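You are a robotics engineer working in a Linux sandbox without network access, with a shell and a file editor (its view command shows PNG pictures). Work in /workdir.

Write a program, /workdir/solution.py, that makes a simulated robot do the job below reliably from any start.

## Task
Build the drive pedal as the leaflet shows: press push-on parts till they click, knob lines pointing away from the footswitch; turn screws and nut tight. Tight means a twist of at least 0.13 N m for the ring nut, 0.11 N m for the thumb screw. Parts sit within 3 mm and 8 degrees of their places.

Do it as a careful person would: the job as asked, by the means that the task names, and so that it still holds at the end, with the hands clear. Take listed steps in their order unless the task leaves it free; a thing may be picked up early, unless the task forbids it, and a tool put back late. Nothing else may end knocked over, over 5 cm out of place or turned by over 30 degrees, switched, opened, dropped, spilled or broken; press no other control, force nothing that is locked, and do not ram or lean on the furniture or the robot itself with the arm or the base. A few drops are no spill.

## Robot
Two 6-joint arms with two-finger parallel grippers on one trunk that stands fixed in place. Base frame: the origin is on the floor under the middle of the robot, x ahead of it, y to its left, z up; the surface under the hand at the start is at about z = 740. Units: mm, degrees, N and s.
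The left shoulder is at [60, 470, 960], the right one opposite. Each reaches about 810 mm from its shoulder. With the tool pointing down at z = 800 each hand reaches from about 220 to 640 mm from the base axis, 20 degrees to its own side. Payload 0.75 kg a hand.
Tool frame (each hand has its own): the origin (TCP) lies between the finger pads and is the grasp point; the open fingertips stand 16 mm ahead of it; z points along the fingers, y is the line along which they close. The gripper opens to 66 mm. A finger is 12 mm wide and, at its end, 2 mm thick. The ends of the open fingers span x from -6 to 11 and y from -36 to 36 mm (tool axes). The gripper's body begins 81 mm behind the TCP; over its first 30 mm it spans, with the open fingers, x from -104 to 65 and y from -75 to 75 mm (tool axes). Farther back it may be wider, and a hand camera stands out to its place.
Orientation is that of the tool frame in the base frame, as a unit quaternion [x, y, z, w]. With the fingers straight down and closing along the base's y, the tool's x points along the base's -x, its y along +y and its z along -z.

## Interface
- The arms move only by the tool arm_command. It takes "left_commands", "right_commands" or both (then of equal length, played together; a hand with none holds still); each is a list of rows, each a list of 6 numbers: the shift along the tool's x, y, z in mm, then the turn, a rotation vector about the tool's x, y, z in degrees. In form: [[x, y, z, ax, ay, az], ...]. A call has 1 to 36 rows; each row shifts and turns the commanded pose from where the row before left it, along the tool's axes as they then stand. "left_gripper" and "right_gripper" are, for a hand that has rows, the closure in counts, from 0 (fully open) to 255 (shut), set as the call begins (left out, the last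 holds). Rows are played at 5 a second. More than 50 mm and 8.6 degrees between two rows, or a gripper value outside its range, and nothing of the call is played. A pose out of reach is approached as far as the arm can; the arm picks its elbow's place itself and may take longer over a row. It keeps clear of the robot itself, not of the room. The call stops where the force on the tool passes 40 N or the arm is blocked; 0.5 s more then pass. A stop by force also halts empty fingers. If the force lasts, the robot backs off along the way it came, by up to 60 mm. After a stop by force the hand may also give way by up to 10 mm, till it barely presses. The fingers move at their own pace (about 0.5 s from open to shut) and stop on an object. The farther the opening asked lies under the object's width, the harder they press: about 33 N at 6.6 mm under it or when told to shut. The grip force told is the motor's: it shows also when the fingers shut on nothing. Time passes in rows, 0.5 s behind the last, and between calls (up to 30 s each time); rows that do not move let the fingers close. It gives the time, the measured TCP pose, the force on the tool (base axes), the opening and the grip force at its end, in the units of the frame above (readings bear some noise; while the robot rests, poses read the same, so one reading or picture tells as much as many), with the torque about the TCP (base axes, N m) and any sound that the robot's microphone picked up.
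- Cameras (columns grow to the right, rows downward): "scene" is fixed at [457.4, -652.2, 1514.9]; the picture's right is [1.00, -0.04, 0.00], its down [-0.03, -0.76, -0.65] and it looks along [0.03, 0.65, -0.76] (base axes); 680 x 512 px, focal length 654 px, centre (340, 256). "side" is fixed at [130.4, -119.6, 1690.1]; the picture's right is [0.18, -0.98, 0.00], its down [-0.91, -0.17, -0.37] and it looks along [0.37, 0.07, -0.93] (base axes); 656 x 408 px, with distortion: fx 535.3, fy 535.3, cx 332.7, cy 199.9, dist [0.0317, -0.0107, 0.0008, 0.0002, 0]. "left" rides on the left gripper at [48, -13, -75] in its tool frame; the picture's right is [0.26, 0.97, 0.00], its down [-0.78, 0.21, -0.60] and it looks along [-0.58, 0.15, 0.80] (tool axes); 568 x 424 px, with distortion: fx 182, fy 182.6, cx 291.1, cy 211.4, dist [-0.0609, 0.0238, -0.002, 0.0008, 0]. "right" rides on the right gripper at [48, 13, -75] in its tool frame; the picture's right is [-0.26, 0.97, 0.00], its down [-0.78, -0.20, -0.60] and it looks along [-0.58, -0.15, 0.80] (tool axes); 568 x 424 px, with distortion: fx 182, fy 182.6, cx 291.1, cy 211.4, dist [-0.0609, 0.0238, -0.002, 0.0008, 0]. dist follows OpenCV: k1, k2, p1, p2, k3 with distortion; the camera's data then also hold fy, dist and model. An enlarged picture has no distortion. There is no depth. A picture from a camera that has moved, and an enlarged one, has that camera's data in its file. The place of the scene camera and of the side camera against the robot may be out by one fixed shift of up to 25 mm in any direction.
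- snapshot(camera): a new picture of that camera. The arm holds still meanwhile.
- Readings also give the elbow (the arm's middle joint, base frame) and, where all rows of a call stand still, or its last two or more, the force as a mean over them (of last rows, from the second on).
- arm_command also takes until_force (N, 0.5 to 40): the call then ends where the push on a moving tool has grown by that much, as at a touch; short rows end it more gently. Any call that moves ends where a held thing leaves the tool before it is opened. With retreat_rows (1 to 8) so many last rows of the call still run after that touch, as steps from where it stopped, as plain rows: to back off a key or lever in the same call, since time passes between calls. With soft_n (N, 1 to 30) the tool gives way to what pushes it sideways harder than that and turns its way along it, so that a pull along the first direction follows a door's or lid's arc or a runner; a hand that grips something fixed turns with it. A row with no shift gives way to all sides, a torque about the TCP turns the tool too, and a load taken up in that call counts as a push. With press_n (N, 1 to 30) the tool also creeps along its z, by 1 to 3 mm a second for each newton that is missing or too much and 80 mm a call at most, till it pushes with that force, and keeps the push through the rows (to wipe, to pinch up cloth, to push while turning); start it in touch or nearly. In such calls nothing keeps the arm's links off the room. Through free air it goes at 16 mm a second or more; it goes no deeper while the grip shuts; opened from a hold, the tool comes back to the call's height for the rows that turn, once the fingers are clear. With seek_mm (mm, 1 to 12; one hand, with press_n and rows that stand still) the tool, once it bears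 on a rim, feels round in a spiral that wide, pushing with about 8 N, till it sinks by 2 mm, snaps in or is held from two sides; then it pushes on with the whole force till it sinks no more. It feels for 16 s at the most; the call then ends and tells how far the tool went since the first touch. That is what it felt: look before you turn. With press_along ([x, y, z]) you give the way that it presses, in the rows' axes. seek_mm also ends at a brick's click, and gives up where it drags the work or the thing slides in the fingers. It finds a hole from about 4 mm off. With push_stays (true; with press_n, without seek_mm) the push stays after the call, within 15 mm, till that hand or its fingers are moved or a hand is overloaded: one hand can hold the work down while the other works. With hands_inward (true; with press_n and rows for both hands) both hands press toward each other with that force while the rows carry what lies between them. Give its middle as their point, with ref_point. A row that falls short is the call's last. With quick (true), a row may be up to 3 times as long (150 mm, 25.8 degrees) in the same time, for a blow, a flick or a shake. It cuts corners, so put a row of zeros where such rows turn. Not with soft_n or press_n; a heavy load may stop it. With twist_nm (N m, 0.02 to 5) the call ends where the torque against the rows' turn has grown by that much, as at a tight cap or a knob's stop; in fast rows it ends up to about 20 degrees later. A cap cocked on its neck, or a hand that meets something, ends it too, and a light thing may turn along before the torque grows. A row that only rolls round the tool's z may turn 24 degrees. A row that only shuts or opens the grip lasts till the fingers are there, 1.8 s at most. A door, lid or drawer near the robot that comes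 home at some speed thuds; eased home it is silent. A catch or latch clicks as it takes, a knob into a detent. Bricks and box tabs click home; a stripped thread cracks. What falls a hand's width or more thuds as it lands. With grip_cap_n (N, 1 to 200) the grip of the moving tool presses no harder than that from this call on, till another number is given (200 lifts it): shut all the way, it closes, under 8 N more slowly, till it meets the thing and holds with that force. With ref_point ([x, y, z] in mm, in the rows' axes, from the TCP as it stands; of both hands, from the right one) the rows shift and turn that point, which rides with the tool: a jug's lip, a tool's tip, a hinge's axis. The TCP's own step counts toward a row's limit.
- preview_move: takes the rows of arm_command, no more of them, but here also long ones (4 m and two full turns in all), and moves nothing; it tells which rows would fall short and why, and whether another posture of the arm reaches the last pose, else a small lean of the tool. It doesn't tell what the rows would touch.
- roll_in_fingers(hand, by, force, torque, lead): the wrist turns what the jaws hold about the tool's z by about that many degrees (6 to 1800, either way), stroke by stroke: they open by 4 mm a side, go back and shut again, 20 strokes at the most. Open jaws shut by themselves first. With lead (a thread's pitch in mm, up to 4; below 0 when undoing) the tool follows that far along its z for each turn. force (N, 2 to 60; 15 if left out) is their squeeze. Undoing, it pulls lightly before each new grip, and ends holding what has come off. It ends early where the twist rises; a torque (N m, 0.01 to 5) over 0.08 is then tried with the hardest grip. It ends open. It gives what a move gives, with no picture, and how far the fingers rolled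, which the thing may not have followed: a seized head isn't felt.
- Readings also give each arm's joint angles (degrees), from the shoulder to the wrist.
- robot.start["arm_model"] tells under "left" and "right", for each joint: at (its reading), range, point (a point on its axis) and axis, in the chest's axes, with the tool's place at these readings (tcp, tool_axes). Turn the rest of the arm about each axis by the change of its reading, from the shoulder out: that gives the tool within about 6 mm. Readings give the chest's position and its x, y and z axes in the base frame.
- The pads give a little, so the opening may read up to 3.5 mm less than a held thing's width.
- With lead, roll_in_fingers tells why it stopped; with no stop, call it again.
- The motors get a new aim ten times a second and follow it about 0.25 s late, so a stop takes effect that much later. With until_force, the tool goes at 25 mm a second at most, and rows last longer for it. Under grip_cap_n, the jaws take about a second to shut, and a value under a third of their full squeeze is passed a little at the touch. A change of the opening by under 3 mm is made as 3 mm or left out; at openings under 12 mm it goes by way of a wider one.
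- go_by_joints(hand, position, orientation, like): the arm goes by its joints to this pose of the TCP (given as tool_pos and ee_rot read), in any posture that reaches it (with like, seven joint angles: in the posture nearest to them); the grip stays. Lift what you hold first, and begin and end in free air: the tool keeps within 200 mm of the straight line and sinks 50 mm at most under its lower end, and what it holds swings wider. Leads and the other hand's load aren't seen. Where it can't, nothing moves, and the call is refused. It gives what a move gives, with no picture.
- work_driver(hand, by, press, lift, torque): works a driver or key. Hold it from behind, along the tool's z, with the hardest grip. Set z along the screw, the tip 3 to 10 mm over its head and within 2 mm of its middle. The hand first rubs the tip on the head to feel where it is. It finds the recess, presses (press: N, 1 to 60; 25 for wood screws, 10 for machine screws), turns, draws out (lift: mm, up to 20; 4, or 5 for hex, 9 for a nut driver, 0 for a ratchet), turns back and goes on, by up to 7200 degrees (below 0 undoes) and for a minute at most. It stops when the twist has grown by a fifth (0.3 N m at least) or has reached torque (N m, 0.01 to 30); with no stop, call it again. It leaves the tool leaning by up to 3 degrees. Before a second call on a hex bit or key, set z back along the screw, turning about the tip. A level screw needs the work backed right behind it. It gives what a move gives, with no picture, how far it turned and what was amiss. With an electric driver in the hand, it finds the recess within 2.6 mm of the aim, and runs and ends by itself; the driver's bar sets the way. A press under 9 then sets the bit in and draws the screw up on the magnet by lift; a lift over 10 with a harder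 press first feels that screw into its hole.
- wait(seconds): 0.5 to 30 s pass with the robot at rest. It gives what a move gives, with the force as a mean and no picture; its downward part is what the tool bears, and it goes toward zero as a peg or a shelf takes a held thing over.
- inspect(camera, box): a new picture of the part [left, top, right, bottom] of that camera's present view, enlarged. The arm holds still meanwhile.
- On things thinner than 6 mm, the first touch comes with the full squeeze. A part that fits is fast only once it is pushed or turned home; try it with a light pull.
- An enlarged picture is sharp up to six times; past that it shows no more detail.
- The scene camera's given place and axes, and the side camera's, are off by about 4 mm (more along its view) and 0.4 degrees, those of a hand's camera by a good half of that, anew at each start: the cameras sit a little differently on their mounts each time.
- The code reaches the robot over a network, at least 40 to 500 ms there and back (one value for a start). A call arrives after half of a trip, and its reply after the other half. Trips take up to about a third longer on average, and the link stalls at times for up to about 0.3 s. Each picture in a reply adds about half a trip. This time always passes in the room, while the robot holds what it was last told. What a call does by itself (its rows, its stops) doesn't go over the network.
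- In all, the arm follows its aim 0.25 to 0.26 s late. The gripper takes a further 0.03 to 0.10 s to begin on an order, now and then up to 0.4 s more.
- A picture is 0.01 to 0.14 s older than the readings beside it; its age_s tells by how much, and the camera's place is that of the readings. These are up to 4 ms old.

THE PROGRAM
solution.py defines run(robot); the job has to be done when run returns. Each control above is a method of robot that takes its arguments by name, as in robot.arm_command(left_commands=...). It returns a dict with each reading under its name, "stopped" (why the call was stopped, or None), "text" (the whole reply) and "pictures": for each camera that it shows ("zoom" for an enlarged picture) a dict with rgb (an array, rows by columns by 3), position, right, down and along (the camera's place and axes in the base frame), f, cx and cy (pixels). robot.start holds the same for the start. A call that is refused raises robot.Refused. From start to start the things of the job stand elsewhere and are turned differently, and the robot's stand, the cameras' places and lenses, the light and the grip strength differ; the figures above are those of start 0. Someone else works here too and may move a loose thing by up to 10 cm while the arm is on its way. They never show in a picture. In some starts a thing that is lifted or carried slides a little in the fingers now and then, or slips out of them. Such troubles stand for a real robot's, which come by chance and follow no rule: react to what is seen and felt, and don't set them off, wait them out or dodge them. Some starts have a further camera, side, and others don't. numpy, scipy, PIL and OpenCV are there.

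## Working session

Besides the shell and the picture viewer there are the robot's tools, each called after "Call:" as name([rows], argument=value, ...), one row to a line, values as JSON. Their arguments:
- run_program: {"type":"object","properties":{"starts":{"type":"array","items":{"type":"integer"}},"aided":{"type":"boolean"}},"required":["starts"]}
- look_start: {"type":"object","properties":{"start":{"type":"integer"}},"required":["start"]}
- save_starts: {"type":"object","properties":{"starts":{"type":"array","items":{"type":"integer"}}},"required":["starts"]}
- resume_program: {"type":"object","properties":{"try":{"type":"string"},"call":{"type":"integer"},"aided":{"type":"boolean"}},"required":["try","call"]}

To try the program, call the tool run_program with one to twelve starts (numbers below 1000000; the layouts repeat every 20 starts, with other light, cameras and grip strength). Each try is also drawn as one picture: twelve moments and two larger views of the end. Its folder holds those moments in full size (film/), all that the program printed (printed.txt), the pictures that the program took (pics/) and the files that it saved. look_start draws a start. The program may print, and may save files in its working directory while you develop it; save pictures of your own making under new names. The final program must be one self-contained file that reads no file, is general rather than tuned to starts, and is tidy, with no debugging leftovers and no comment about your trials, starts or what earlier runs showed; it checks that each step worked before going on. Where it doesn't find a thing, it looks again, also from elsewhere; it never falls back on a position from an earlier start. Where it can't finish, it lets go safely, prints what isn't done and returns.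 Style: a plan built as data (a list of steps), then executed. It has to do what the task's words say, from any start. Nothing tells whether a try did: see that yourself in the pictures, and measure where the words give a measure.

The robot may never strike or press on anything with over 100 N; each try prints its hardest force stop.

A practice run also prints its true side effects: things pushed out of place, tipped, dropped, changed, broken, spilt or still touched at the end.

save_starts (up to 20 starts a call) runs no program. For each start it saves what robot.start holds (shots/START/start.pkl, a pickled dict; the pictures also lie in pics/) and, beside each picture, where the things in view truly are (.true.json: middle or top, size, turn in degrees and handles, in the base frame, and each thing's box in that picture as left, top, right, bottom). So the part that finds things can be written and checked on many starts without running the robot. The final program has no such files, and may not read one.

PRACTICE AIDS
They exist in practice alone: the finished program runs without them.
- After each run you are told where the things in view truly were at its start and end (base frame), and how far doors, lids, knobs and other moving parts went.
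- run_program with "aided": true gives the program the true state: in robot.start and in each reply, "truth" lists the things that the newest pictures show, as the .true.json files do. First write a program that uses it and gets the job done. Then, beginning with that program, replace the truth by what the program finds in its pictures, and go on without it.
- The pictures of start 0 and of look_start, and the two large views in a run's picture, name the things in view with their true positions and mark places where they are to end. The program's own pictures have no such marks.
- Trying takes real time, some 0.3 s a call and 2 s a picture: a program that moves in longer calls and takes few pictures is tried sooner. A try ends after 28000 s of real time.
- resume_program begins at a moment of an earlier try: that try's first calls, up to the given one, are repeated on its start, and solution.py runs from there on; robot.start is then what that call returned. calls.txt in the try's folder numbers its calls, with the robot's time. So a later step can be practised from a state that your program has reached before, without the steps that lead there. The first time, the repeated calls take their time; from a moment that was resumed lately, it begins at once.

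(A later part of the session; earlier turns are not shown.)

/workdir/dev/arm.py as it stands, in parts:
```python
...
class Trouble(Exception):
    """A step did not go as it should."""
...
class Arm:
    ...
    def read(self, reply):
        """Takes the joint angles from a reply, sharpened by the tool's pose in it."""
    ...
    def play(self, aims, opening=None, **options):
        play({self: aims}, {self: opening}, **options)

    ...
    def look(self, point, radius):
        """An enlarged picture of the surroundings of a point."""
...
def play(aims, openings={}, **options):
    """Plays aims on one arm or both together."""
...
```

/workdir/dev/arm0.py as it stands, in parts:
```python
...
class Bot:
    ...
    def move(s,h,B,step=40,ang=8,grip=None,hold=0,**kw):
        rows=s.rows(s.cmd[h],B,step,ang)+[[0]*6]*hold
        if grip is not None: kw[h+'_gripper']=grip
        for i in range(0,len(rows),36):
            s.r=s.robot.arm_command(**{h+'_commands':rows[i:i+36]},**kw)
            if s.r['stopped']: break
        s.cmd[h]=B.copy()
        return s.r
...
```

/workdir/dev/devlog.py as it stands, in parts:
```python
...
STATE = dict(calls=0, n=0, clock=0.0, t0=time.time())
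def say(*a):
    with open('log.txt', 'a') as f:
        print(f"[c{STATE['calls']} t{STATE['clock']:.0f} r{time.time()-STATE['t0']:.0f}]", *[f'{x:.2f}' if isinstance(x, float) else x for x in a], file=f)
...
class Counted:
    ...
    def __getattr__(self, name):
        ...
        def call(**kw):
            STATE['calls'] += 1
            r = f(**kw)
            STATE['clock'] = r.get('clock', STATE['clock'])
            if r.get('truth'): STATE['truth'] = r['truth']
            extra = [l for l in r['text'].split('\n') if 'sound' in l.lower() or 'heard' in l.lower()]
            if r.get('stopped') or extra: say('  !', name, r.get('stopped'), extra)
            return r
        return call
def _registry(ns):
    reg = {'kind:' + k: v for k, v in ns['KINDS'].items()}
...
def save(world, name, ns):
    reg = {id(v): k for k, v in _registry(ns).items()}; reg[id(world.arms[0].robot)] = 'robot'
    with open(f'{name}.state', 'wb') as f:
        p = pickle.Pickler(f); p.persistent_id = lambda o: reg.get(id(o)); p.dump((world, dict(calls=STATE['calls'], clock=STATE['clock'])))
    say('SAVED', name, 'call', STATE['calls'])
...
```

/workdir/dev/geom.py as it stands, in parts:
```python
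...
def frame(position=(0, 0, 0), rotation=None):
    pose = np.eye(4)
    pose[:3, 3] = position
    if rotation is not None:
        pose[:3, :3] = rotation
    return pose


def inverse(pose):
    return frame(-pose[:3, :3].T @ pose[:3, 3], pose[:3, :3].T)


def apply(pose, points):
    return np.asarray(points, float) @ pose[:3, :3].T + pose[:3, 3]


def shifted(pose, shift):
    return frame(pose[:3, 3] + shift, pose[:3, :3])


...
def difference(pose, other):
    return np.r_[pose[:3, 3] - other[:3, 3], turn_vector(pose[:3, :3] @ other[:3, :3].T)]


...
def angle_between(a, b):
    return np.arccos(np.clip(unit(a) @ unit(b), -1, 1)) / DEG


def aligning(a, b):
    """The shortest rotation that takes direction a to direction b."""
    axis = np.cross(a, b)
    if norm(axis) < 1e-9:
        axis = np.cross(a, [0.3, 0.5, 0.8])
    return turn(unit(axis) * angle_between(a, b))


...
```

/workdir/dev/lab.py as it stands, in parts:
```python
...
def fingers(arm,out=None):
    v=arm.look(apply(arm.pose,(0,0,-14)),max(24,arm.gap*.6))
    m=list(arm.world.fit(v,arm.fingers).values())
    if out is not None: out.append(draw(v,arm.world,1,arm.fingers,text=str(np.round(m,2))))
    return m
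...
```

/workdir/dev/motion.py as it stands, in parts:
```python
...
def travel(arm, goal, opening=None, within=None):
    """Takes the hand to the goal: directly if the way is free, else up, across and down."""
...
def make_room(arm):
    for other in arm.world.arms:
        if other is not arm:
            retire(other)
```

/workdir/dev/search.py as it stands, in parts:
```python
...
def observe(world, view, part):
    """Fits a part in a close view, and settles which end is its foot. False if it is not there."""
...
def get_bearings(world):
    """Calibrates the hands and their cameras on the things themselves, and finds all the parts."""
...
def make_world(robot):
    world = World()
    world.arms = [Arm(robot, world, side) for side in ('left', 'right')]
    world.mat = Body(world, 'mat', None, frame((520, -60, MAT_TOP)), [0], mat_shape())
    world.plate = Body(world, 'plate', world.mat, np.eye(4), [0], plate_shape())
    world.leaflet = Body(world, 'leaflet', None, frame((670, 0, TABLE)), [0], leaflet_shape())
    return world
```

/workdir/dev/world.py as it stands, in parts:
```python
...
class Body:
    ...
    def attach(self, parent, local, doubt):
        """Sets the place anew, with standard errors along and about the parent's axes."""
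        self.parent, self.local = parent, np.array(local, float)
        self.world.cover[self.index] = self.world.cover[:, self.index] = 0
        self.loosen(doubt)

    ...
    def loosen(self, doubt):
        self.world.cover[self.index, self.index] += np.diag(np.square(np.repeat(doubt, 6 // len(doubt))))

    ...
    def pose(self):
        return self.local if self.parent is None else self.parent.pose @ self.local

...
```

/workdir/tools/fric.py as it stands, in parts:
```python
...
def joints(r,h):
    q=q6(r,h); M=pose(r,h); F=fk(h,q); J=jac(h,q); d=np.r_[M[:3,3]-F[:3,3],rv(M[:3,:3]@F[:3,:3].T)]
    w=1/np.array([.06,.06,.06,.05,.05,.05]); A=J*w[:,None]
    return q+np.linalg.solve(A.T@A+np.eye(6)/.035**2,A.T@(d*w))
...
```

```bash
cd /workdir && python3 - <<'EOF'
s=open('dev/grasp.py').read()
a=s.index('def plan_move')
s=s[:a]+'''def plan_move(arm, part, pose, targets, options, spin=True):
    """The cheapest grip with which the arm can take the part from the pose and put it at one of the targets."""
    ends = [np.vstack([twins(part.kind, end) if spin else [end] for end in group]) for group in ([pose], targets)]
    hands = [end[None] @ np.array([grip.pose for grip in options])[:, None] for end in ends]
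    costs, plays = [strain(arm, hand) for hand in hands], {}
    own = np.array([grip.cost for grip in options])
    for _ in range(700):
        totals = own + costs[0].min(1) + costs[1].min(1)
        g = totals.argmin()
        if not np.isfinite(totals[g]):
            break
        keys = [(end, g, costs[end][g].argmin()) for end in (0, 1)]
        for end, _, k in keys:
            if (end, g, k) not in plays:
                extra, plays[end, g, k] = tightness(arm, part, hands[end][g, k], options[g].width)
                costs[end][g, k] += extra
                break
        else:
            take, leave = (hands[end][g, k] for end, _, k in keys)
            grip = options[g]._replace(pose=inverse(pose) @ take)
            return Move(totals[g], arm, grip, [plays[key] for key in keys], leave @ inverse(grip.pose))
    return None


# ---------------------------------------------------------------- taking and leaving

def look_at(arm, part):
    return arm.look(part.middle, part.shape.reach + 12)


def carried(part, before):
    """The motion that has taken the part from that pose to its present one, without a round part's spin."""
    if not part.kind.round:
        return part.pose @ inverse(before)
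    turning = aligning(before[:3, 2], part.pose[:3, 2])
    return frame(part.middle - turning @ apply(before, part.shape.middle), turning)


def take(part, move):
    """Picks a part up, and sees how it sits in the fingers."""
    arm, grip, before = move.arm, move.grip, part.pose
    make_room(arm)
    travel(arm, shifted(before @ grip.pose, HOVER * EZ), grip.width + 2 * move.play[0])
    part.loosen([0.3, 0.6])
    if not observe(arm.world, look_at(arm, part), part) or angle_between(before[:3, 2], part.pose[:3, 2]) > 15:
        raise Trouble(f'the {part.name} is not where it was')
    arm.go(carried(part, before) @ before @ grip.pose, 7, within=0.9)
    say('at grip', part.name, difference(arm.pose, carried(part, before) @ before @ grip.pose))  # DEV
    local = inverse(arm.pose) @ part.pose
    gap = arm.grip(0)
    say('gap', gap)  # DEV
    if not grip.width - 4 < gap < grip.width + 2:
        let_go(arm, grip.width + 2 * move.play[0])
        raise Trouble(f'the fingers did not get the {part.name}')
    square = aligning(local[:3, :3] @ grip.pose[:3, 1], EY)
    inner = apply(local, grip.pose[:3, 3])
    part.attach(arm.hand, frame(inner * (1, 0, 1), square) @ shifted(local, -inner), [0.7, 0.15, 0.5, 0.7, 3, 0.7])
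    arm.held = part
    arm.go(shifted(arm.pose, HOVER * EZ), 7)
    check_hold(arm)


def check_hold(arm):
    """Measures the held part again; gives the view."""
    part, world = arm.held, arm.world
    view, before = look_at(arm, part), part.local
    for doubt in ([0.2, 0.05, 0.2, 0.2, 0.7, 0.2], [2.5, 0.5, 2, 2, 12, 2]):
        part.loosen(doubt)
        if observe(world, view, part):
            say('in hand', difference(part.local, before))  # DEV
            return view
    raise Trouble(f'the {part.name} has slipped')


def holding_at(arm, base, seat, rise):
    """The hand's pose that has the held part so far over its seat on the base."""
    return shifted(base.pose @ seat, rise * EZ) @ inverse(arm.held.local)


def let_go(arm, opening):
    """Opens the fingers and lifts the hand."""
    part, arm.held = arm.held, None
    if part:
        part.lay(part.pose, (1.5, 4))
    arm.grip(opening)
    arm.go(shifted(arm.pose, HOVER * EZ), 6)


def set_down(move, base, seat):
    arm = move.arm
    travel(arm, holding_at(arm, base, seat, HOVER))
    check_hold(arm)
    arm.go(holding_at(arm, base, seat, -0.3), 6)
    let_go(arm, move.grip.width + 2 * move.play[1])
'''
open('dev/grasp.py','w').write(s)
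s=open('dev/devlog.py').read()
s=s.replace("""            if r.get('stopped') or extra: say('  !', name, r.get('stopped'), extra)""","""            if r.get('stopped') or extra: say('  !', name, r.get('stopped'), extra)
            new = set(r) - STATE.setdefault('keys', set())
            if new and STATE['keys']: say('  new keys', {k: str(r[k])[:80] for k in new})
            STATE['keys'] |= new; STATE['reply'] = r""")
open('dev/devlog.py','w').write(s)
EOF
cat > solution.py <<'EOF'
import sys; sys.path.insert(0,'/workdir/dev')
import grasp, devlog
from grasp import *
def run(robot):
    w=make_world(devlog.Counted(robot))
    get_bearings(w)
    devlog.save(w,'found',vars(grasp))
    for p in w.parts:
        if p.known: say(p.name,p.middle,f'tilt {angle_between(p.pose[:3,2],EZ):.0f}',p.parent and p.parent.name)
    say(w.mat.pose[:3,3],w.leaflet.pose[:3,3],[a.joints.zero for a in w.arms])
EOF
```

```text
(no output)
```

Call:
run_program(starts=[0,2])

```text
start 0: the program ran to its end; ended at 497 s after 171 calls; force stops 0; side effects: none; picture: runs/021_start0/film.png
truly, at the start (base frame, mm): block battery middle [395.0, 115.0, 753.0], turned -48.0 degrees; circuit board middle [530.0, 126.0, 781.0], turned -90.0 degrees; pedal shell middle [530.0, 40.0, 766.0], turned -90.0 degrees; nylon washer middle [545.0, -150.0, 758.0], turned -90.0 degrees; transistor middle [543.0, -234.0, 753.0], turned -134.0 degrees; transistor middle [674.0, -281.0, 745.0], turned -11.0 degrees; transistor middle [559.0, -126.0, 753.0], turned 75.0 degrees; blue capacitor middle [533.0, -165.0, 754.0], turned -156.0 degrees; yellow capacitor middle [615.0, -282.0, 766.0], turned -90.0 degrees; red lamp middle [585.0, -308.0, 753.0], turned 54.0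 degrees; ring nut middle [545.0, -205.0, 761.0], turned -90.0 degrees; footswitch cap middle [402.0, -141.0, 751.0], turned 76.0 degrees; pointer knob middle [509.0, -202.0, 757.0], turned -177.0 degrees; pointer knob middle [424.0, -260.0, 757.0], turned 173.0 degrees; pointer knob middle [465.0, -331.0, 757.0], turned -53.0 degrees; thumb screw middle [587.0, -228.0, 757.0], turned 124.0 degrees
truly, at the end (base frame, mm): block battery middle [395.0, 115.0, 753.0], turned -48.0 degrees; circuit board middle [530.0, 126.0, 781.0], turned -90.0 degrees; pedal shell middle [530.0, 40.0, 766.0], turned -90.0 degrees; nylon washer middle [545.0, -150.0, 758.0], turned -90.0 degrees; transistor middle [543.0, -234.0, 753.0], turned -134.0 degrees; transistor middle [674.0, -281.0, 745.0], turned -11.0 degrees; transistor middle [559.0, -126.0, 753.0], turned 75.0 degrees; blue capacitor middle [533.0, -165.0, 754.0], turned -156.0 degrees; yellow capacitor middle [615.0, -282.0, 766.0], turned -90.0 degrees; red lamp middle [585.0, -308.0, 753.0], turned 54.0 degrees; ring nut middle [545.0, -205.0, 761.0], turned -90.0 degrees; footswitch cap middle [402.0, -141.0, 751.0], turned 76.0 degrees; pointer knob middle [509.0, -202.0, 757.0], turned -177.0 degrees; pointer knob middle [424.0, -260.0, 757.0], turned 173.0 degrees; pointer knob middle [465.0, -331.0, 757.0], turned -53.0 degrees; thumb screw middle [587.0, -228.0, 757.0], turned 124.0 degrees

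start 2: the program ran to its end; ended at 270 s after 103 calls; force stops 0; side effects: none; picture: runs/021_start2/film.png
truly, at the start (base frame, mm): block battery middle [446.0, 149.0, 757.0], turned 34.0 degrees; circuit board middle [530.0, 76.0, 781.0], turned -90.0 degrees; pedal shell middle [530.0, -10.0, 766.0], turned -90.0 degrees; nylon washer middle [545.0, -200.0, 758.0], turned -90.0 degrees; transistor middle [660.0, -333.0, 745.0], turned 166.0 degrees; transistor middle [643.0, -191.0, 753.0], turned 128.0 degrees; transistor middle [541.0, -225.0, 753.0], turned 84.0 degrees; blue capacitor middle [658.0, -256.0, 745.0], turned 104.0 degrees; yellow capacitor middle [615.0, -332.0, 766.0], turned -90.0 degrees; red lamp middle [581.0, -335.0, 753.0], turned 39.0 degrees; ring nut middle [545.0, -255.0, 761.0], turned -90.0 degrees; footswitch cap middle [386.0, -270.0, 746.0], turned -167.0 degrees; pointer knob middle [500.0, -208.0, 757.0], turned -175.0 degrees; pointer knob middle [513.0, -356.0, 757.0], turned 154.0 degrees; pointer knob middle [458.0, -419.0, 748.0], turned 149.0 degrees; thumb screw middle [686.0, -273.0, 748.0], turned -149.0 degrees
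truly, at the end (base frame, mm): block battery middle [446.0, 149.0, 757.0], turned 34.0 degrees; circuit board middle [530.0, 76.0, 781.0], turned -90.0 degrees; pedal shell middle [530.0, -10.0, 766.0], turned -90.0 degrees; nylon washer middle [545.0, -200.0, 758.0], turned -90.0 degrees; transistor middle [660.0, -333.0, 745.0], turned 166.0 degrees; transistor middle [643.0, -191.0, 753.0], turned 128.0 degrees; transistor middle [541.0, -225.0, 753.0], turned 84.0 degrees; blue capacitor middle [658.0, -256.0, 745.0], turned 104.0 degrees; yellow capacitor middle [615.0, -332.0, 766.0], turned -90.0 degrees; red lamp middle [581.0, -335.0, 753.0], turned 39.0 degrees; ring nut middle [545.0, -255.0, 761.0], turned -90.0 degrees; footswitch cap middle [386.0, -270.0, 746.0], turned -167.0 degrees; pointer knob middle [500.0, -208.0, 757.0], turned -175.0 degrees; pointer knob middle [513.0, -356.0, 757.0], turned 154.0 degrees; pointer knob middle [458.0, -419.0, 748.0], turned 149.0 degrees; thumb screw middle [686.0, -273.0, 748.0], turned -149.0 degrees
```

```bash
cd /workdir && cut -c1-120 runs/021_start0/log.txt | sed 's/^\[c[0-9]* //' | awk '/new/ && NR>45 || !/ v[0-9]/'; grep -v ' v[0-9]' runs/021_start2/log.txt | cut -d']' -f2- | tail -19
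```

```text
t4 r3]   new keys {"left joints allow a turn about the tool's z of": '[180.0, -160.0]', 'right_mean force': '[-1.63,
t4 r3]   new keys {'4.20 times; it has an f, cx and cy of its own': ''}
t10 r8]   new keys {"right joints allow a turn about the tool's z of": '[160.0, -180.0]'}
t10 r8]   new keys {'4.19 times; it has an f, cx and cy of its own': ''}
t17 r13]   new keys {'1.23 times; it has an f, cx and cy of its own': ''}
t21 r17]   new keys {'1.19 times; it has an f, cx and cy of its own': ''}
t27 r22]   new keys {'1.25 times; it has an f, cx and cy of its own': ''}
t43 r33]   new keys {'1.26 times; it has an f, cx and cy of its own': ''}
t46 r37]   new keys {'1.59 times; it has an f, cx and cy of its own': ''}
t50 r40]   new keys {'1.73 times; it has an f, cx and cy of its own': ''}
t59 r47]   new keys {'1.58 times; it has an f, cx and cy of its own': ''}
t63 r52]   new keys {'2.57 times; it has an f, cx and cy of its own': ''}
t67 r55]   new keys {'2.54 times; it has an f, cx and cy of its own': ''}
t79 r63]   new keys {'1.29 times; it has an f, cx and cy of its own': ''}
t84 r68]   new keys {'2.31 times; it has an f, cx and cy of its own': ''}
t88 r71]   new keys {'2.32 times; it has an f, cx and cy of its own': ''}
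t93 r76]   new keys {'2.34 times; it has an f, cx and cy of its own': ''}
t98 r81]   new keys {'2.33 times; it has an f, cx and cy of its own': ''}
t101 r84]   new keys {'2.37 times; it has an f, cx and cy of its own': ''}
t106 r89]   new keys {'2.35 times; it has an f, cx and cy of its own': ''}
t129 r117] v26 r new washer 0.69 [ 544. -151.  758.]
t144 r134]   new keys {'2.39 times; it has an f, cx and cy of its own': ''}
t148 r138]   new keys {'2.92 times; it has an f, cx and cy of its own': ''}
t153 r142]   new keys {'2.28 times; it has an f, cx and cy of its own': ''}
t173 r166] v35 r new battery 0.71 [394. 116. 751.]
t236 r230]   new keys {'4.00 times; it has an f, cx and cy of its own': ''}
t236 r230] v43 r new knob 0.34 [ 463. -332.  757.]
t241 r234]   new keys {'3.96 times; it has an f, cx and cy of its own': ''}
t241 r235] v45 r new lamp 0.41 [ 584. -309.  754.]
t246 r240]   new keys {'4.03 times; it has an f, cx and cy of its own': ''}
t246 r241] v47 r new knob 0.38 [ 508. -203.  757.]
t250 r245]   new keys {'3.97 times; it has an f, cx and cy of its own': ''}
t250 r246] v49 r new screw 0.42 [ 586. -229.  758.]
t255 r250]   new keys {'4.02 times; it has an f, cx and cy of its own': ''}
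t255 r251] v51 r new yellow capacitor 0.53 [ 613. -283.  770.]
t259 r255] v53 r new blue capacitor 0.57 [ 532. -166.  755.]
t266 r262]   new keys {'4.04 times; it has an f, cx and cy of its own': ''}
t266 r263] v56 r new cap 0.44 [ 401. -141.  751.]
t271 r266]   new keys {'3.98 times; it has an f, cx and cy of its own': ''}
t271 r267] v58 r new transistor 0.37 [ 542. -235.  755.]
t276 r273] v60 r new screw 0.32 [ 544. -308.  766.]
t307 r298]   new keys {'4.01 times; it has an f, cx and cy of its own': ''}
t315 r305]   new keys {'4.08 times; it has an f, cx and cy of its own': ''}
t340 r328]   new keys {'2.36 times; it has an f, cx and cy of its own': ''}
t388 r377] v77 r new transistor 0.36 [ 558. -127.  755.]
t455 r450]   new keys {'2.96 times; it has an f, cx and cy of its own': ''}
t496 r488]   new keys {'4.94 times; it has an f, cx and cy of its own': ''}
t496 r489] v92 r new transistor 0.40 [ 673. -282.  746.]
t496 r489] SAVED found call 171
t496 r489] shell [530.47  38.89 766.23] tilt 0 mat
t496 r489] board [530.92 124.82 781.74] tilt 0 mat
t496 r489] nut [ 543.82 -204.33  757.9 ] tilt 14 mat
t496 r489] knob [ 422.64 -260.62  758.77] tilt 1 mat
t496 r489] washer [ 544.66 -151.09  758.62] tilt 2 mat
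t496 r489] battery [394.28 115.39 751.7 ] tilt 12 None
t496 r489] knob [ 463.64 -332.18  756.59] tilt 1 mat
t496 r489] lamp [ 584.43 -309.18  754.59] tilt 90 mat
t496 r489] knob [ 508.82 -202.95  756.87] tilt 2 mat
t496 r489] screw [ 585.84 -229.34  757.47] tilt 90 mat
t496 r489] yellow capacitor [ 613.7  -283.43  769.9 ] tilt 0 mat
t496 r489] blue capacitor [ 532.42 -166.17  755.58] tilt 88 mat
t496 r489] cap [ 401.02 -141.52  751.01] tilt 91 None
t496 r489] transistor [ 542.35 -235.43  755.37] tilt 90 mat
t496 r489] screw [ 543.63 -308.12  766.  ] tilt 3 mat
t496 r489] transistor [ 558.41 -127.32  755.01] tilt 95 mat
t496 r489] transistor [ 673.35 -282.41  745.99] tilt 93 None
t496 r489] [530.01 -61.09 748.97] [676.66  19.54 743.33] [array([-1.  ,  0.17, -0.2 ,  2.18, -0.47, -1.73]), array
 SAVED found call 103
 shell [529.37  -8.61 766.23] tilt 0 mat
 board [529.02  77.37 782.04] tilt 0 mat
 nut [ 545.13 -253.19  757.6 ] tilt 4 mat
 washer [ 545.14 -198.15  757.22] tilt 5 mat
 lamp [ 581.77 -332.76  754.1 ] tilt 93 mat
 cap [ 387.46 -269.24  743.21] tilt 178 None
 battery [443.96 149.91 756.61] tilt 4 mat
 screw [ 685.93 -270.67  747.95] tilt 95 None
 blue capacitor [ 657.76 -253.23  744.36] tilt 87 None
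 screw [ 582.37 -374.66  757.33] tilt 89 mat
 knob [ 513.53 -355.8   755.74] tilt 1 mat
 knob [ 499.87 -207.35  756.17] tilt 1 mat
 transistor [ 661.04 -330.88  744.02] tilt 92 None
 yellow capacitor [ 615.63 -330.82  768.74] tilt 0 mat
 knob [ 458.44 -417.92  746.77] tilt 0 None
 transistor [ 540.84 -223.04  754.83] tilt 91 mat
 transistor [ 643.32 -188.99  754.38] tilt 92 mat
 [ 529.63 -108.55  748.89] [673.91  -5.63 742.77] [array([ 0.93, -0.35,  0.69, -2.07, -0.1 , -4.06]), array([ 0.48,  0.01,  0.13, -0.7 , -0.66,  0.34])]
```

```bash
cd /workdir; wc -l dev/*.py; cat solution.py
```

```text
  262 dev/arm.py
   36 dev/arm0.py
   52 dev/devlog.py
   18 dev/dv.py
  227 dev/find.py
  111 dev/geom.py
  166 dev/grasp.py
   49 dev/kin.py
   21 dev/lab.py
  142 dev/models.py
  154 dev/motion.py
  251 dev/search.py
  171 dev/shape.py
  205 dev/vis.py
  137 dev/world.py
 2002 total
import sys; sys.path.insert(0,'/workdir/dev')
import grasp, devlog
from grasp import *
def run(robot):
    w=make_world(devlog.Counted(robot))
    get_bearings(w)
    devlog.save(w,'found',vars(grasp))
    for p in w.parts:
        if p.known: say(p.name,p.middle,f'tilt {angle_between(p.pose[:3,2],EZ):.0f}',p.parent and p.parent.name)
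    say(w.mat.pose[:3,3],w.leaflet.pose[:3,3],[a.joints.zero for a in w.arms])
```

```bash
cd /workdir/dev; cat geom.py shape.py models.py
```

```text
import collections
import contextlib
import functools
import itertools
import math

import cv2
import numpy as np
from scipy.linalg import block_diag
from scipy.spatial import ConvexHull
from scipy.spatial.transform import Rotation

# ---------------------------------------------------------------- geometry (mm, degrees)

DEG = np.pi / 180
EX, EY, EZ = np.eye(3)


def turn(vector):
    return cv2.Rodrigues(np.asarray(vector, float) * DEG)[0]


def turn_vector(rotation):
    return Rotation.from_matrix(rotation).as_rotvec() / DEG


def rx(angle):
    c, s = math.cos(angle * DEG), math.sin(angle * DEG)
    return np.array([[1, 0, 0], [0, c, -s], [0, s, c]])


def ry(angle):
    c, s = math.cos(angle * DEG), math.sin(angle * DEG)
    return np.array([[c, 0, s], [0, 1, 0], [-s, 0, c]])


def rz(angle):
    c, s = math.cos(angle * DEG), math.sin(angle * DEG)
    return np.array([[c, -s, 0], [s, c, 0], [0, 0, 1]])


def frame(position=(0, 0, 0), rotation=None):
    pose = np.eye(4)
    pose[:3, 3] = position
    if rotation is not None:
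        pose[:3, :3] = rotation
    return pose


def inverse(pose):
    return frame(-pose[:3, :3].T @ pose[:3, 3], pose[:3, :3].T)


def apply(pose, points):
    return np.asarray(points, float) @ pose[:3, :3].T + pose[:3, 3]


def shifted(pose, shift):
    return frame(pose[:3, 3] + shift, pose[:3, :3])


def nudged(pose, step, pivot=None):
    """The pose after a shift and a turn about the pivot (or its own origin), both in the outer axes."""
    pivot, rotation = pose[:3, 3] if pivot is None else pivot, turn(step[3:])
    return frame(pivot + step[:3] + rotation @ (pose[:3, 3] - pivot), rotation @ pose[:3, :3])


def difference(pose, other):
    return np.r_[pose[:3, 3] - other[:3, 3], turn_vector(pose[:3, :3] @ other[:3, :3].T)]


def norm(vector):
    return float(np.linalg.norm(vector))


def unit(vector):
    return np.asarray(vector, float) / (np.linalg.norm(vector, axis=-1, keepdims=True) + 1e-12)


def wrap(angle, period=360):
    return (angle + period / 2) % period - period / 2


def heading(vector):
    return np.arctan2(vector[1], vector[0]) / DEG


def along(angle):
    return np.array([np.cos(angle * DEG), np.sin(angle * DEG), 0])


def angle_between(a, b):
    return np.arccos(np.clip(unit(a) @ unit(b), -1, 1)) / DEG


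def aligning(a, b):
    """The shortest rotation that takes direction a to direction b."""
    axis = np.cross(a, b)
    if norm(axis) < 1e-9:
        axis = np.cross(a, [0.3, 0.5, 0.8])
    return turn(unit(axis) * angle_between(a, b))


def sphere(count):
    """Directions spread evenly over the sphere."""
    z, angle = 1 - (2 * np.arange(count) + 1) / count, np.arange(count) * 2.39996323
    return np.c_[np.sqrt(1 - z * z) * np.cos(angle), np.sqrt(1 - z * z) * np.sin(angle), z]


def grid(*axes):
    return np.stack(np.meshgrid(*axes, indexing='ij'), -1).reshape(-1, len(axes))
from geom import *  # DEV


# ---------------------------------------------------------------- shapes

VIEWPOINTS = sphere(400)


class Shape:
    """A rigid thing as the edges that a camera sees of it and the solids that it is made of."""

    def __init__(self, spacing=2.0):
        self.spacing = spacing
        self.points, self.tangents = np.zeros((0, 3)), np.zeros((0, 3))
        self.mantles = np.zeros((0, 5))
        self.rods, self.blocks, self.hulls = np.zeros((0, 5)), np.zeros((0, 6)), []
        self.low, self.high = np.full(3, np.inf), np.full(3, -np.inf)
        self.sketches = {}
        self.tags, self.mtags, self.tag = [], [], ''  # DEV

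    @property
    def middle(self):
        return (self.low + self.high) / 2

    @property
    def reach(self):
        return norm(self.high - self.low) / 2

    def include(self, corners):
        self.low, self.high = np.min([self.low, *corners], 0), np.max([self.high, *corners], 0)
        return self

    def edge(self, points, tangents):
        self.points = np.vstack([self.points, points])
        self.tangents = np.vstack([self.tangents, np.broadcast_to(tangents, points.shape)])
        self.tags += [self.tag] * len(points)  # DEV
        return self

    def line(self, a, b):
        a, b = np.array(a, float), np.array(b, float)
        self.tag = f'line {a.round(1).tolist()} {b.round(1).tolist()}'  # DEV
        count = max(2, int(norm(b - a) / self.spacing))
        return self.edge(a + np.outer((np.arange(count) + 0.5) / count, b - a), unit(b - a))

    def circle(self, x, y, z, radius):
        self.tag = f'circle {x},{y},{z},{radius}'  # DEV
        angles = np.linspace(0, 2 * np.pi, int(np.clip(radius * 9 / self.spacing, 14, 64)), endpoint=False)
        c, s = np.cos(angles), np.sin(angles)
        return self.edge(np.c_[x + radius * c, y + radius * s, z + 0 * c], np.c_[-s, c, 0 * c])

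    def core(self, x, y, radius, low, high):
        """An upright cylinder that shows no edges."""
        self.rods = np.vstack([self.rods, [x, y, radius, low, high]])
        return self.include([(x - radius, y - radius, low), (x + radius, y + radius, high)])

    def rod(self, x, y, radius, low, high, bevel=0.0, foot=True, top=True):
        """An upright cylinder with a bevelled top."""
        count = max(2, int((high - low - bevel) / (0.7 * self.spacing)))
        levels = low + (np.arange(count) + 0.5) / count * (high - low - bevel)
        self.mantles = np.vstack([self.mantles] + [[x, y, z, radius, side] for z in levels for side in (1, -1)])
        self.mtags += [f'mantle {x},{y},{low}-{high},{radius}'] * (2 * count)  # DEV
        self.core(x, y, radius, low, high - bevel)
        if foot:
            self.circle(x, y, low, radius)
        if top:
            self.circle(x, y, high - bevel, radius)
        if top and bevel:
            self.circle(x, y, high, radius - bevel).core(x, y, radius - bevel, low, high)
        return self

    def box(self, x0, x1, y0, y1, low, high):
        """A box that shows no edges."""
        self.blocks = np.vstack([self.blocks, [x0, y0, low, x1, y1, high]])
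        return self.include([(x0, y0, low), (x1, y1, high)])

    def block(self, x0, x1, y0, y1, low, high, corner=0.0, foot=True):
        """A box whose upright edges are rounded."""
        for z in (low, high) if foot else (high,):
            for y in (y0, y1) if x1 - x0 > 3 else ():
                self.line((x0 + corner, y, z), (x1 - corner, y, z))
            for x in (x0, x1) if y1 - y0 > 3 else ():
                self.line((x, y0 + corner, z), (x, y1 - corner, z))
        return self.box(x0, x1, y0, y1, low, high)

    def hull(self, corners):
        """A convex solid that shows no edges."""
        self.hulls.append(np.unique(ConvexHull(corners).equations.round(6), axis=0))
        return self.include(corners)

    def outline(self, eye):
        """The edge points that the eye sees, the cylinders' sides among them, and their directions."""
        towards = eye[:2] - self.mantles[:, :2]
        distance = np.linalg.norm(towards, axis=1) + 1e-9
        radius, side = self.mantles[:, 3], self.mantles[:, 4]
        angle = np.arctan2(towards[:, 1], towards[:, 0]) + side * np.arccos(np.minimum(radius / distance, 1))
        sides = self.mantles[:, :3] + np.c_[radius * np.cos(angle), radius * np.sin(angle), 0 * angle]
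        points = np.vstack([self.points, sides])
        tangents = np.vstack([self.tangents, np.tile(EZ, (len(sides), 1))])
        across = np.linalg.norm(np.cross(tangents, unit(eye - points)), axis=1)
        seen = ~self.hides(points, eye) & (across > (np.arange(len(points)) * 0.618034) % 1)
        self.seen = np.flatnonzero(seen)  # DEV
        return points[seen], tangents[seen]

    def sketch(self, viewpoint, count=72):
        """A fixed number of outline points and directions, as seen from one of the standard viewpoints."""
        if viewpoint not in self.sketches:
            points, tangents = self.outline(self.middle + 250 * VIEWPOINTS[viewpoint])
            chosen = np.linspace(0, len(points) - 1, count).astype(int)
            self.sketches[viewpoint] = np.stack([points[chosen], tangents[chosen]])
        return self.sketches[viewpoint]

    def skin(self, spacing, grow=0.0):
        """Points all over the boxes and cylinders."""
        points = []
        for box in self.blocks:
            low, high = box[:3] - grow, box[3:] + grow
            inside = grid(*[np.linspace(a, b, int((b - a) / spacing) + 2) for a, b in zip(low, high)])
            points.append(inside[((inside == low) | (inside == high)).any(1)])
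        for x, y, radius, low, high in self.rods:
            z, angle = grid(np.linspace(low, high, int((high - low) / spacing) + 2), np.arange(0, 6.28, spacing / radius)).T
            points.append(np.c_[x + (radius + grow) * np.cos(angle), y + (radius + grow) * np.sin(angle), z])
        return np.vstack(points)

    def top_at(self, x, y):
        """The height of the highest box or cylinder over that place."""
        boxes = self.blocks[(self.blocks[:, :2] < (x, y)).all(1) & (self.blocks[:, 3:5] > (x, y)).all(1), 5]
        rods = self.rods[np.hypot(self.rods[:, 0] - x, self.rods[:, 1] - y) < self.rods[:, 2], 4]
        return max([*boxes, *rods], default=-np.inf)

    def hides(self, points, eye, grow=-0.15):
        """Which of the points lie behind one of the solids."""
        ray = eye - points
        ray = np.where(np.abs(ray) < 1e-9, 1e-9, ray)
        hidden = np.zeros(len(points), bool)
        a, b = (self.low - grow - points) / ray, (self.high + grow - points) / ray
        near = np.maximum(np.minimum(a, b).max(1), 0) < np.minimum(np.maximum(a, b).min(1), 1)
        points, ray = points[near], ray[near]
        if len(self.blocks) and len(points):
            a = (self.blocks[None, :, :3] - grow - points[:, None]) / ray[:, None]
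            b = (self.blocks[None, :, 3:] + grow - points[:, None]) / ray[:, None]
            enter, leave = np.minimum(a, b).max(2), np.maximum(a, b).min(2)
            hidden[near] |= (np.maximum(enter, 0) < np.minimum(leave, 1)).any(1)
        if len(self.rods) and len(points):
            x, y = points[:, :1] - self.rods[:, 0], points[:, 1:2] - self.rods[:, 1]
            flat = (ray[:, :2] ** 2).sum(1, keepdims=True)
            middle = -(x * ray[:, :1] + y * ray[:, 1:2]) / flat
            half = np.sqrt(np.maximum(middle ** 2 - (x * x + y * y - (self.rods[:, 2] + grow) ** 2) / flat, 0))
            a = (self.rods[:, 3] - grow - points[:, 2:]) / ray[:, 2:]
            b = (self.rods[:, 4] + grow - points[:, 2:]) / ray[:, 2:]
            enter = np.maximum(np.maximum(middle - half, np.minimum(a, b)), 0)
            hidden[near] |= (enter < np.minimum(np.minimum(middle + half, np.maximum(a, b)), 1)).any(1)
        for planes in self.hulls if len(points) else ():
            slope = ray @ planes[:, :3].T + 1.7e-11
            cut = (grow - planes[:, 3] - points @ planes[:, :3].T) / slope
            hidden[near] |= np.where(slope < 0, cut, 0).max(1).clip(0) < np.where(slope > 0, cut, 1).min(1).clip(None, 1)
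        return hidden

    def clearance(self, points, limit):
        """How far the nearest of the points is from the solids, up to the limit."""
        points = points[((points > self.low - limit) & (points < self.high + limit)).all(1)]
        nearest = limit
        if len(points) and len(self.blocks):
            gaps = np.maximum(self.blocks[:, :3] - points[:, None], points[:, None] - self.blocks[:, 3:])
            nearest = min(nearest, gaps.max(2).min())
        if len(points) and len(self.rods):
            aside = np.hypot(points[:, :1] - self.rods[:, 0], points[:, 1:2] - self.rods[:, 1]) - self.rods[:, 2]
            above = np.maximum(self.rods[:, 3] - points[:, 2:], points[:, 2:] - self.rods[:, 4])
            nearest = min(nearest, np.maximum(aside, above).min())
        for planes in self.hulls if len(points) else ():
            nearest = min(nearest, (points @ planes[:, :3].T + planes[:, 3]).max(1).min())
        return nearest
from shape import *  # DEV


# ---------------------------------------------------------------- the kit and the hands

TABLE, MAT_TOP = 740.0, 749.0
RACK_HOLES = [(85, -70 - 38 * i, 12.1) for i in range(6)]
SCREW_HOLES = [(15, -203, 14), (15, -249, 14)]
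PEGS = [(15, -90, 8), (15, -145, 8)]
POTS = [(26, 0), (47, -14.5), (47, 14.5)]


def mat_shape():
    s = Shape(3.0).block(-115, 115, -280, 280, -9, -0.4, 10)
    for sign in (-1, 1):
        s.block(sign * 106 - 5, sign * 106 + 5, -15, 15, 0, 4.5, 1, foot=False)
        s.block(sign * 45 - 4, sign * 45 + 4, 169, 203, 0, 8, 0.5, foot=False)
        for side in (-1, 1):
            s.block(sign * 70 - 10, sign * 70 + 10, side * 37 - 5, side * 37 + 5, 0, 5.6, 1, foot=False)
    s.block(72, 98, -275, -55, 0, 12, 2).block(2, 28, -264, -188, 0, 13.9, 2)
    for hole in RACK_HOLES:
        s.circle(*hole, 2.6)
    for hole in SCREW_HOLES:
        s.circle(*hole, 2.85)
    for x, y, z in PEGS:
        s.core(x, y, 8, 0, z).core(x, y, 5.5, 0, z + 4)
    return s


def plate_shape():
    s = Shape().block(-100, 100, -31, 31, 0, 6.8, 5, foot=False)
    for x in (-90, 90):
        s.circle(x, 0, 6.85, 2.8)
    for x, y in [(-37, -19), (-37, 19), (2, -9), (2, 9), (68, -19), (68, 19), (72, 0)]:
        s.rod(x, y, 3.45, 7.2, 13, 0.5)
    for x, y in [(-37, 19), (72, 0)]:
        s.rod(x, y, 1.75, 13, 21, 0.7, foot=False)
    for x in (-77.3, -48.7):
        s.block(x - 0.75, x + 0.75, -16, 16, 7.1, 11.5)
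    return s.block(-74, -52, -26.5, -25.05, 7.1, 20).block(-74, -52, 25.05, 26.5, 7.1, 12.8)


def board_shape():
    s = Shape().block(-61, 61, -25, 25, 0, 2, 2, foot=False)
    for x in (-26, -1):
        for y in (-18, 0, 18):
            s.rod(x, y, 5.52, 2.3, 6.9).circle(x, y, 7.1, 2.5)
    s.circle(57, 0, 2, 2.13).circle(-52, 19, 2, 2.13)
    s.rod(-49, 0, 9, 2.4, 25, 0.6).rod(-49, 0, 5.9, 25.1, 37.5, 0.5).rod(-49, 0, 4.4, 37.5, 48.8, 0.9, foot=False)
    for x, y in POTS:
        s.rod(x, y, 6.9, 2.4, 15.8, 0.5).rod(x, y, 2.96, 15.8, 40.8, 0.95, foot=False)
    return s


def shell_shape():
    s = Shape().block(-80.8, 80.8, -29, 29, 0, 33.8, 4)
    for sign in (-1, 1):
        s.block(sign * 90 - 9, sign * 90 + 9, -15, 15, 0, 2.5, 2, foot=False).circle(sign * 90, 0, 2.6, 3.25)
    s.circle(-34, 0, 33.9, 6.37).circle(-11, 0, 33.9, 4.2)
    for x, y in POTS:
        s.circle(x + 15, y, 33.9, 3.6)
    return s


def battery_shape():
    s = Shape(1.2).block(-13, 13, -22, 24, 0, 17, 1)
    for x in (-13, 13):
        s.line((x, -10, 0), (x, -10, 17))
        for y in (-22, 24):
            s.line((x, y, 1), (x, y, 16))
    for z in (0, 17):
        s.line((-13, -10, z), (13, -10, z))
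    return s.box(-10, 10, -24, -22, 5, 12)


def transistor_shape():
    return Shape(0.7).rod(0, 0, 5.05, 0, 0.8).rod(0, 0, 4.52, 0.8, 11.9, 1, foot=False).core(0, 0, 2.2, -4.6, 0)


def capacitor_shape():
    return Shape(0.7).rod(0, 0, 5.08, 1, 15, 1).circle(0, 0, 0, 4.1).core(0, 0, 4.1, 0, 1).core(0, 0, 2.2, -4.6, 0)


def lamp_shape():
    return Shape(0.7).rod(0, 0, 4.05, 0.1, 13.8, 0.45).rod(0, 0, 3.4, 13.8, 23, 1.5, foot=False).core(0, 0, 2.2, -4.6, 0)


def screw_shape():
    return Shape(0.7).rod(0, 0, 7.92, 0, 11.9, 0.6).core(0, 0, 2.5, -6.4, 0).core(0, 0, 1.5, -7.9, 0)


def washer_shape():
    return Shape(1.0).rod(0, 0, 11, 0.2, 2.7).circle(0, 0, 3, 6.4)


def nut_shape():
    return Shape(1.0).rod(0, 0, 9.5, 0, 8).circle(0, 0, 8, 6.25)


def knob_shape():
    return Shape(0.9).rod(0, 0, 8.9, 0.1, 17, 0.95)


def cap_shape():
    return Shape(1.0).rod(0, 0, 10.95, 0, 9.3).core(0, 0, 5, 9.3, 11)


def finger_section(depth):
    """The x and y bounds of a finger, so far behind its tip; y counts from the tip's inner edge."""
    return -4.9 - 0.37 * depth, 5 + 0.197 * depth, -0.12 + 0.102 * depth, 1.4 + 0.448 * depth


def finger_corners(depth, side):
    x0, x1, y0, y1 = finger_section(depth)
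    return np.array([(x, side * y, -depth) for x, y in ((x0, y0), (x1, y0), (x1, y1), (x0, y1))])


def finger_shape(side):
    tip, knee = finger_corners(0, side), finger_corners(53, side)
    s = Shape(0.7).hull(np.vstack([tip, knee])).line(tip[0], tip[1]).line(tip[2], tip[3])
    for k in range(4):
        s.line(tip[k], finger_corners(38, side)[k])
    return s.hull(np.vstack([knee, grid((-30, 25), (5.6 * side, 32 * side), (-62, -97))]))


def palm_shape():
    s = Shape().box(-45, 40, -75, 75, -130, -96).box(-108, -45, -36, 36, -150, -96).box(40, 62, -45, 45, -130, -96)
    return s.box(-60, 50, -50, 50, -215, -130)


def room_shape():
    """The table, and the robot's own trunk."""
    return Shape().box(130, 950, -660, 540, TABLE - 40, TABLE).box(-100, 185, -700, 700, TABLE, 833)


def leaflet_shape():
    s, up = Shape(5.0), unit((149, 0, 258))
    for rise in (0, 96, 184, 270, 299):
        s.line(rise * up - 208 * EY, rise * up + 208 * EY)
    for y in (-212, -101.5, 0, 101.5, 212):
        s.line(8 * up + y * EY, 270 * up + y * EY)
    return s.hull([corner + y * EY for corner in (0 * up, 299 * up, 180 * EX) for y in (-212, 212)])
```

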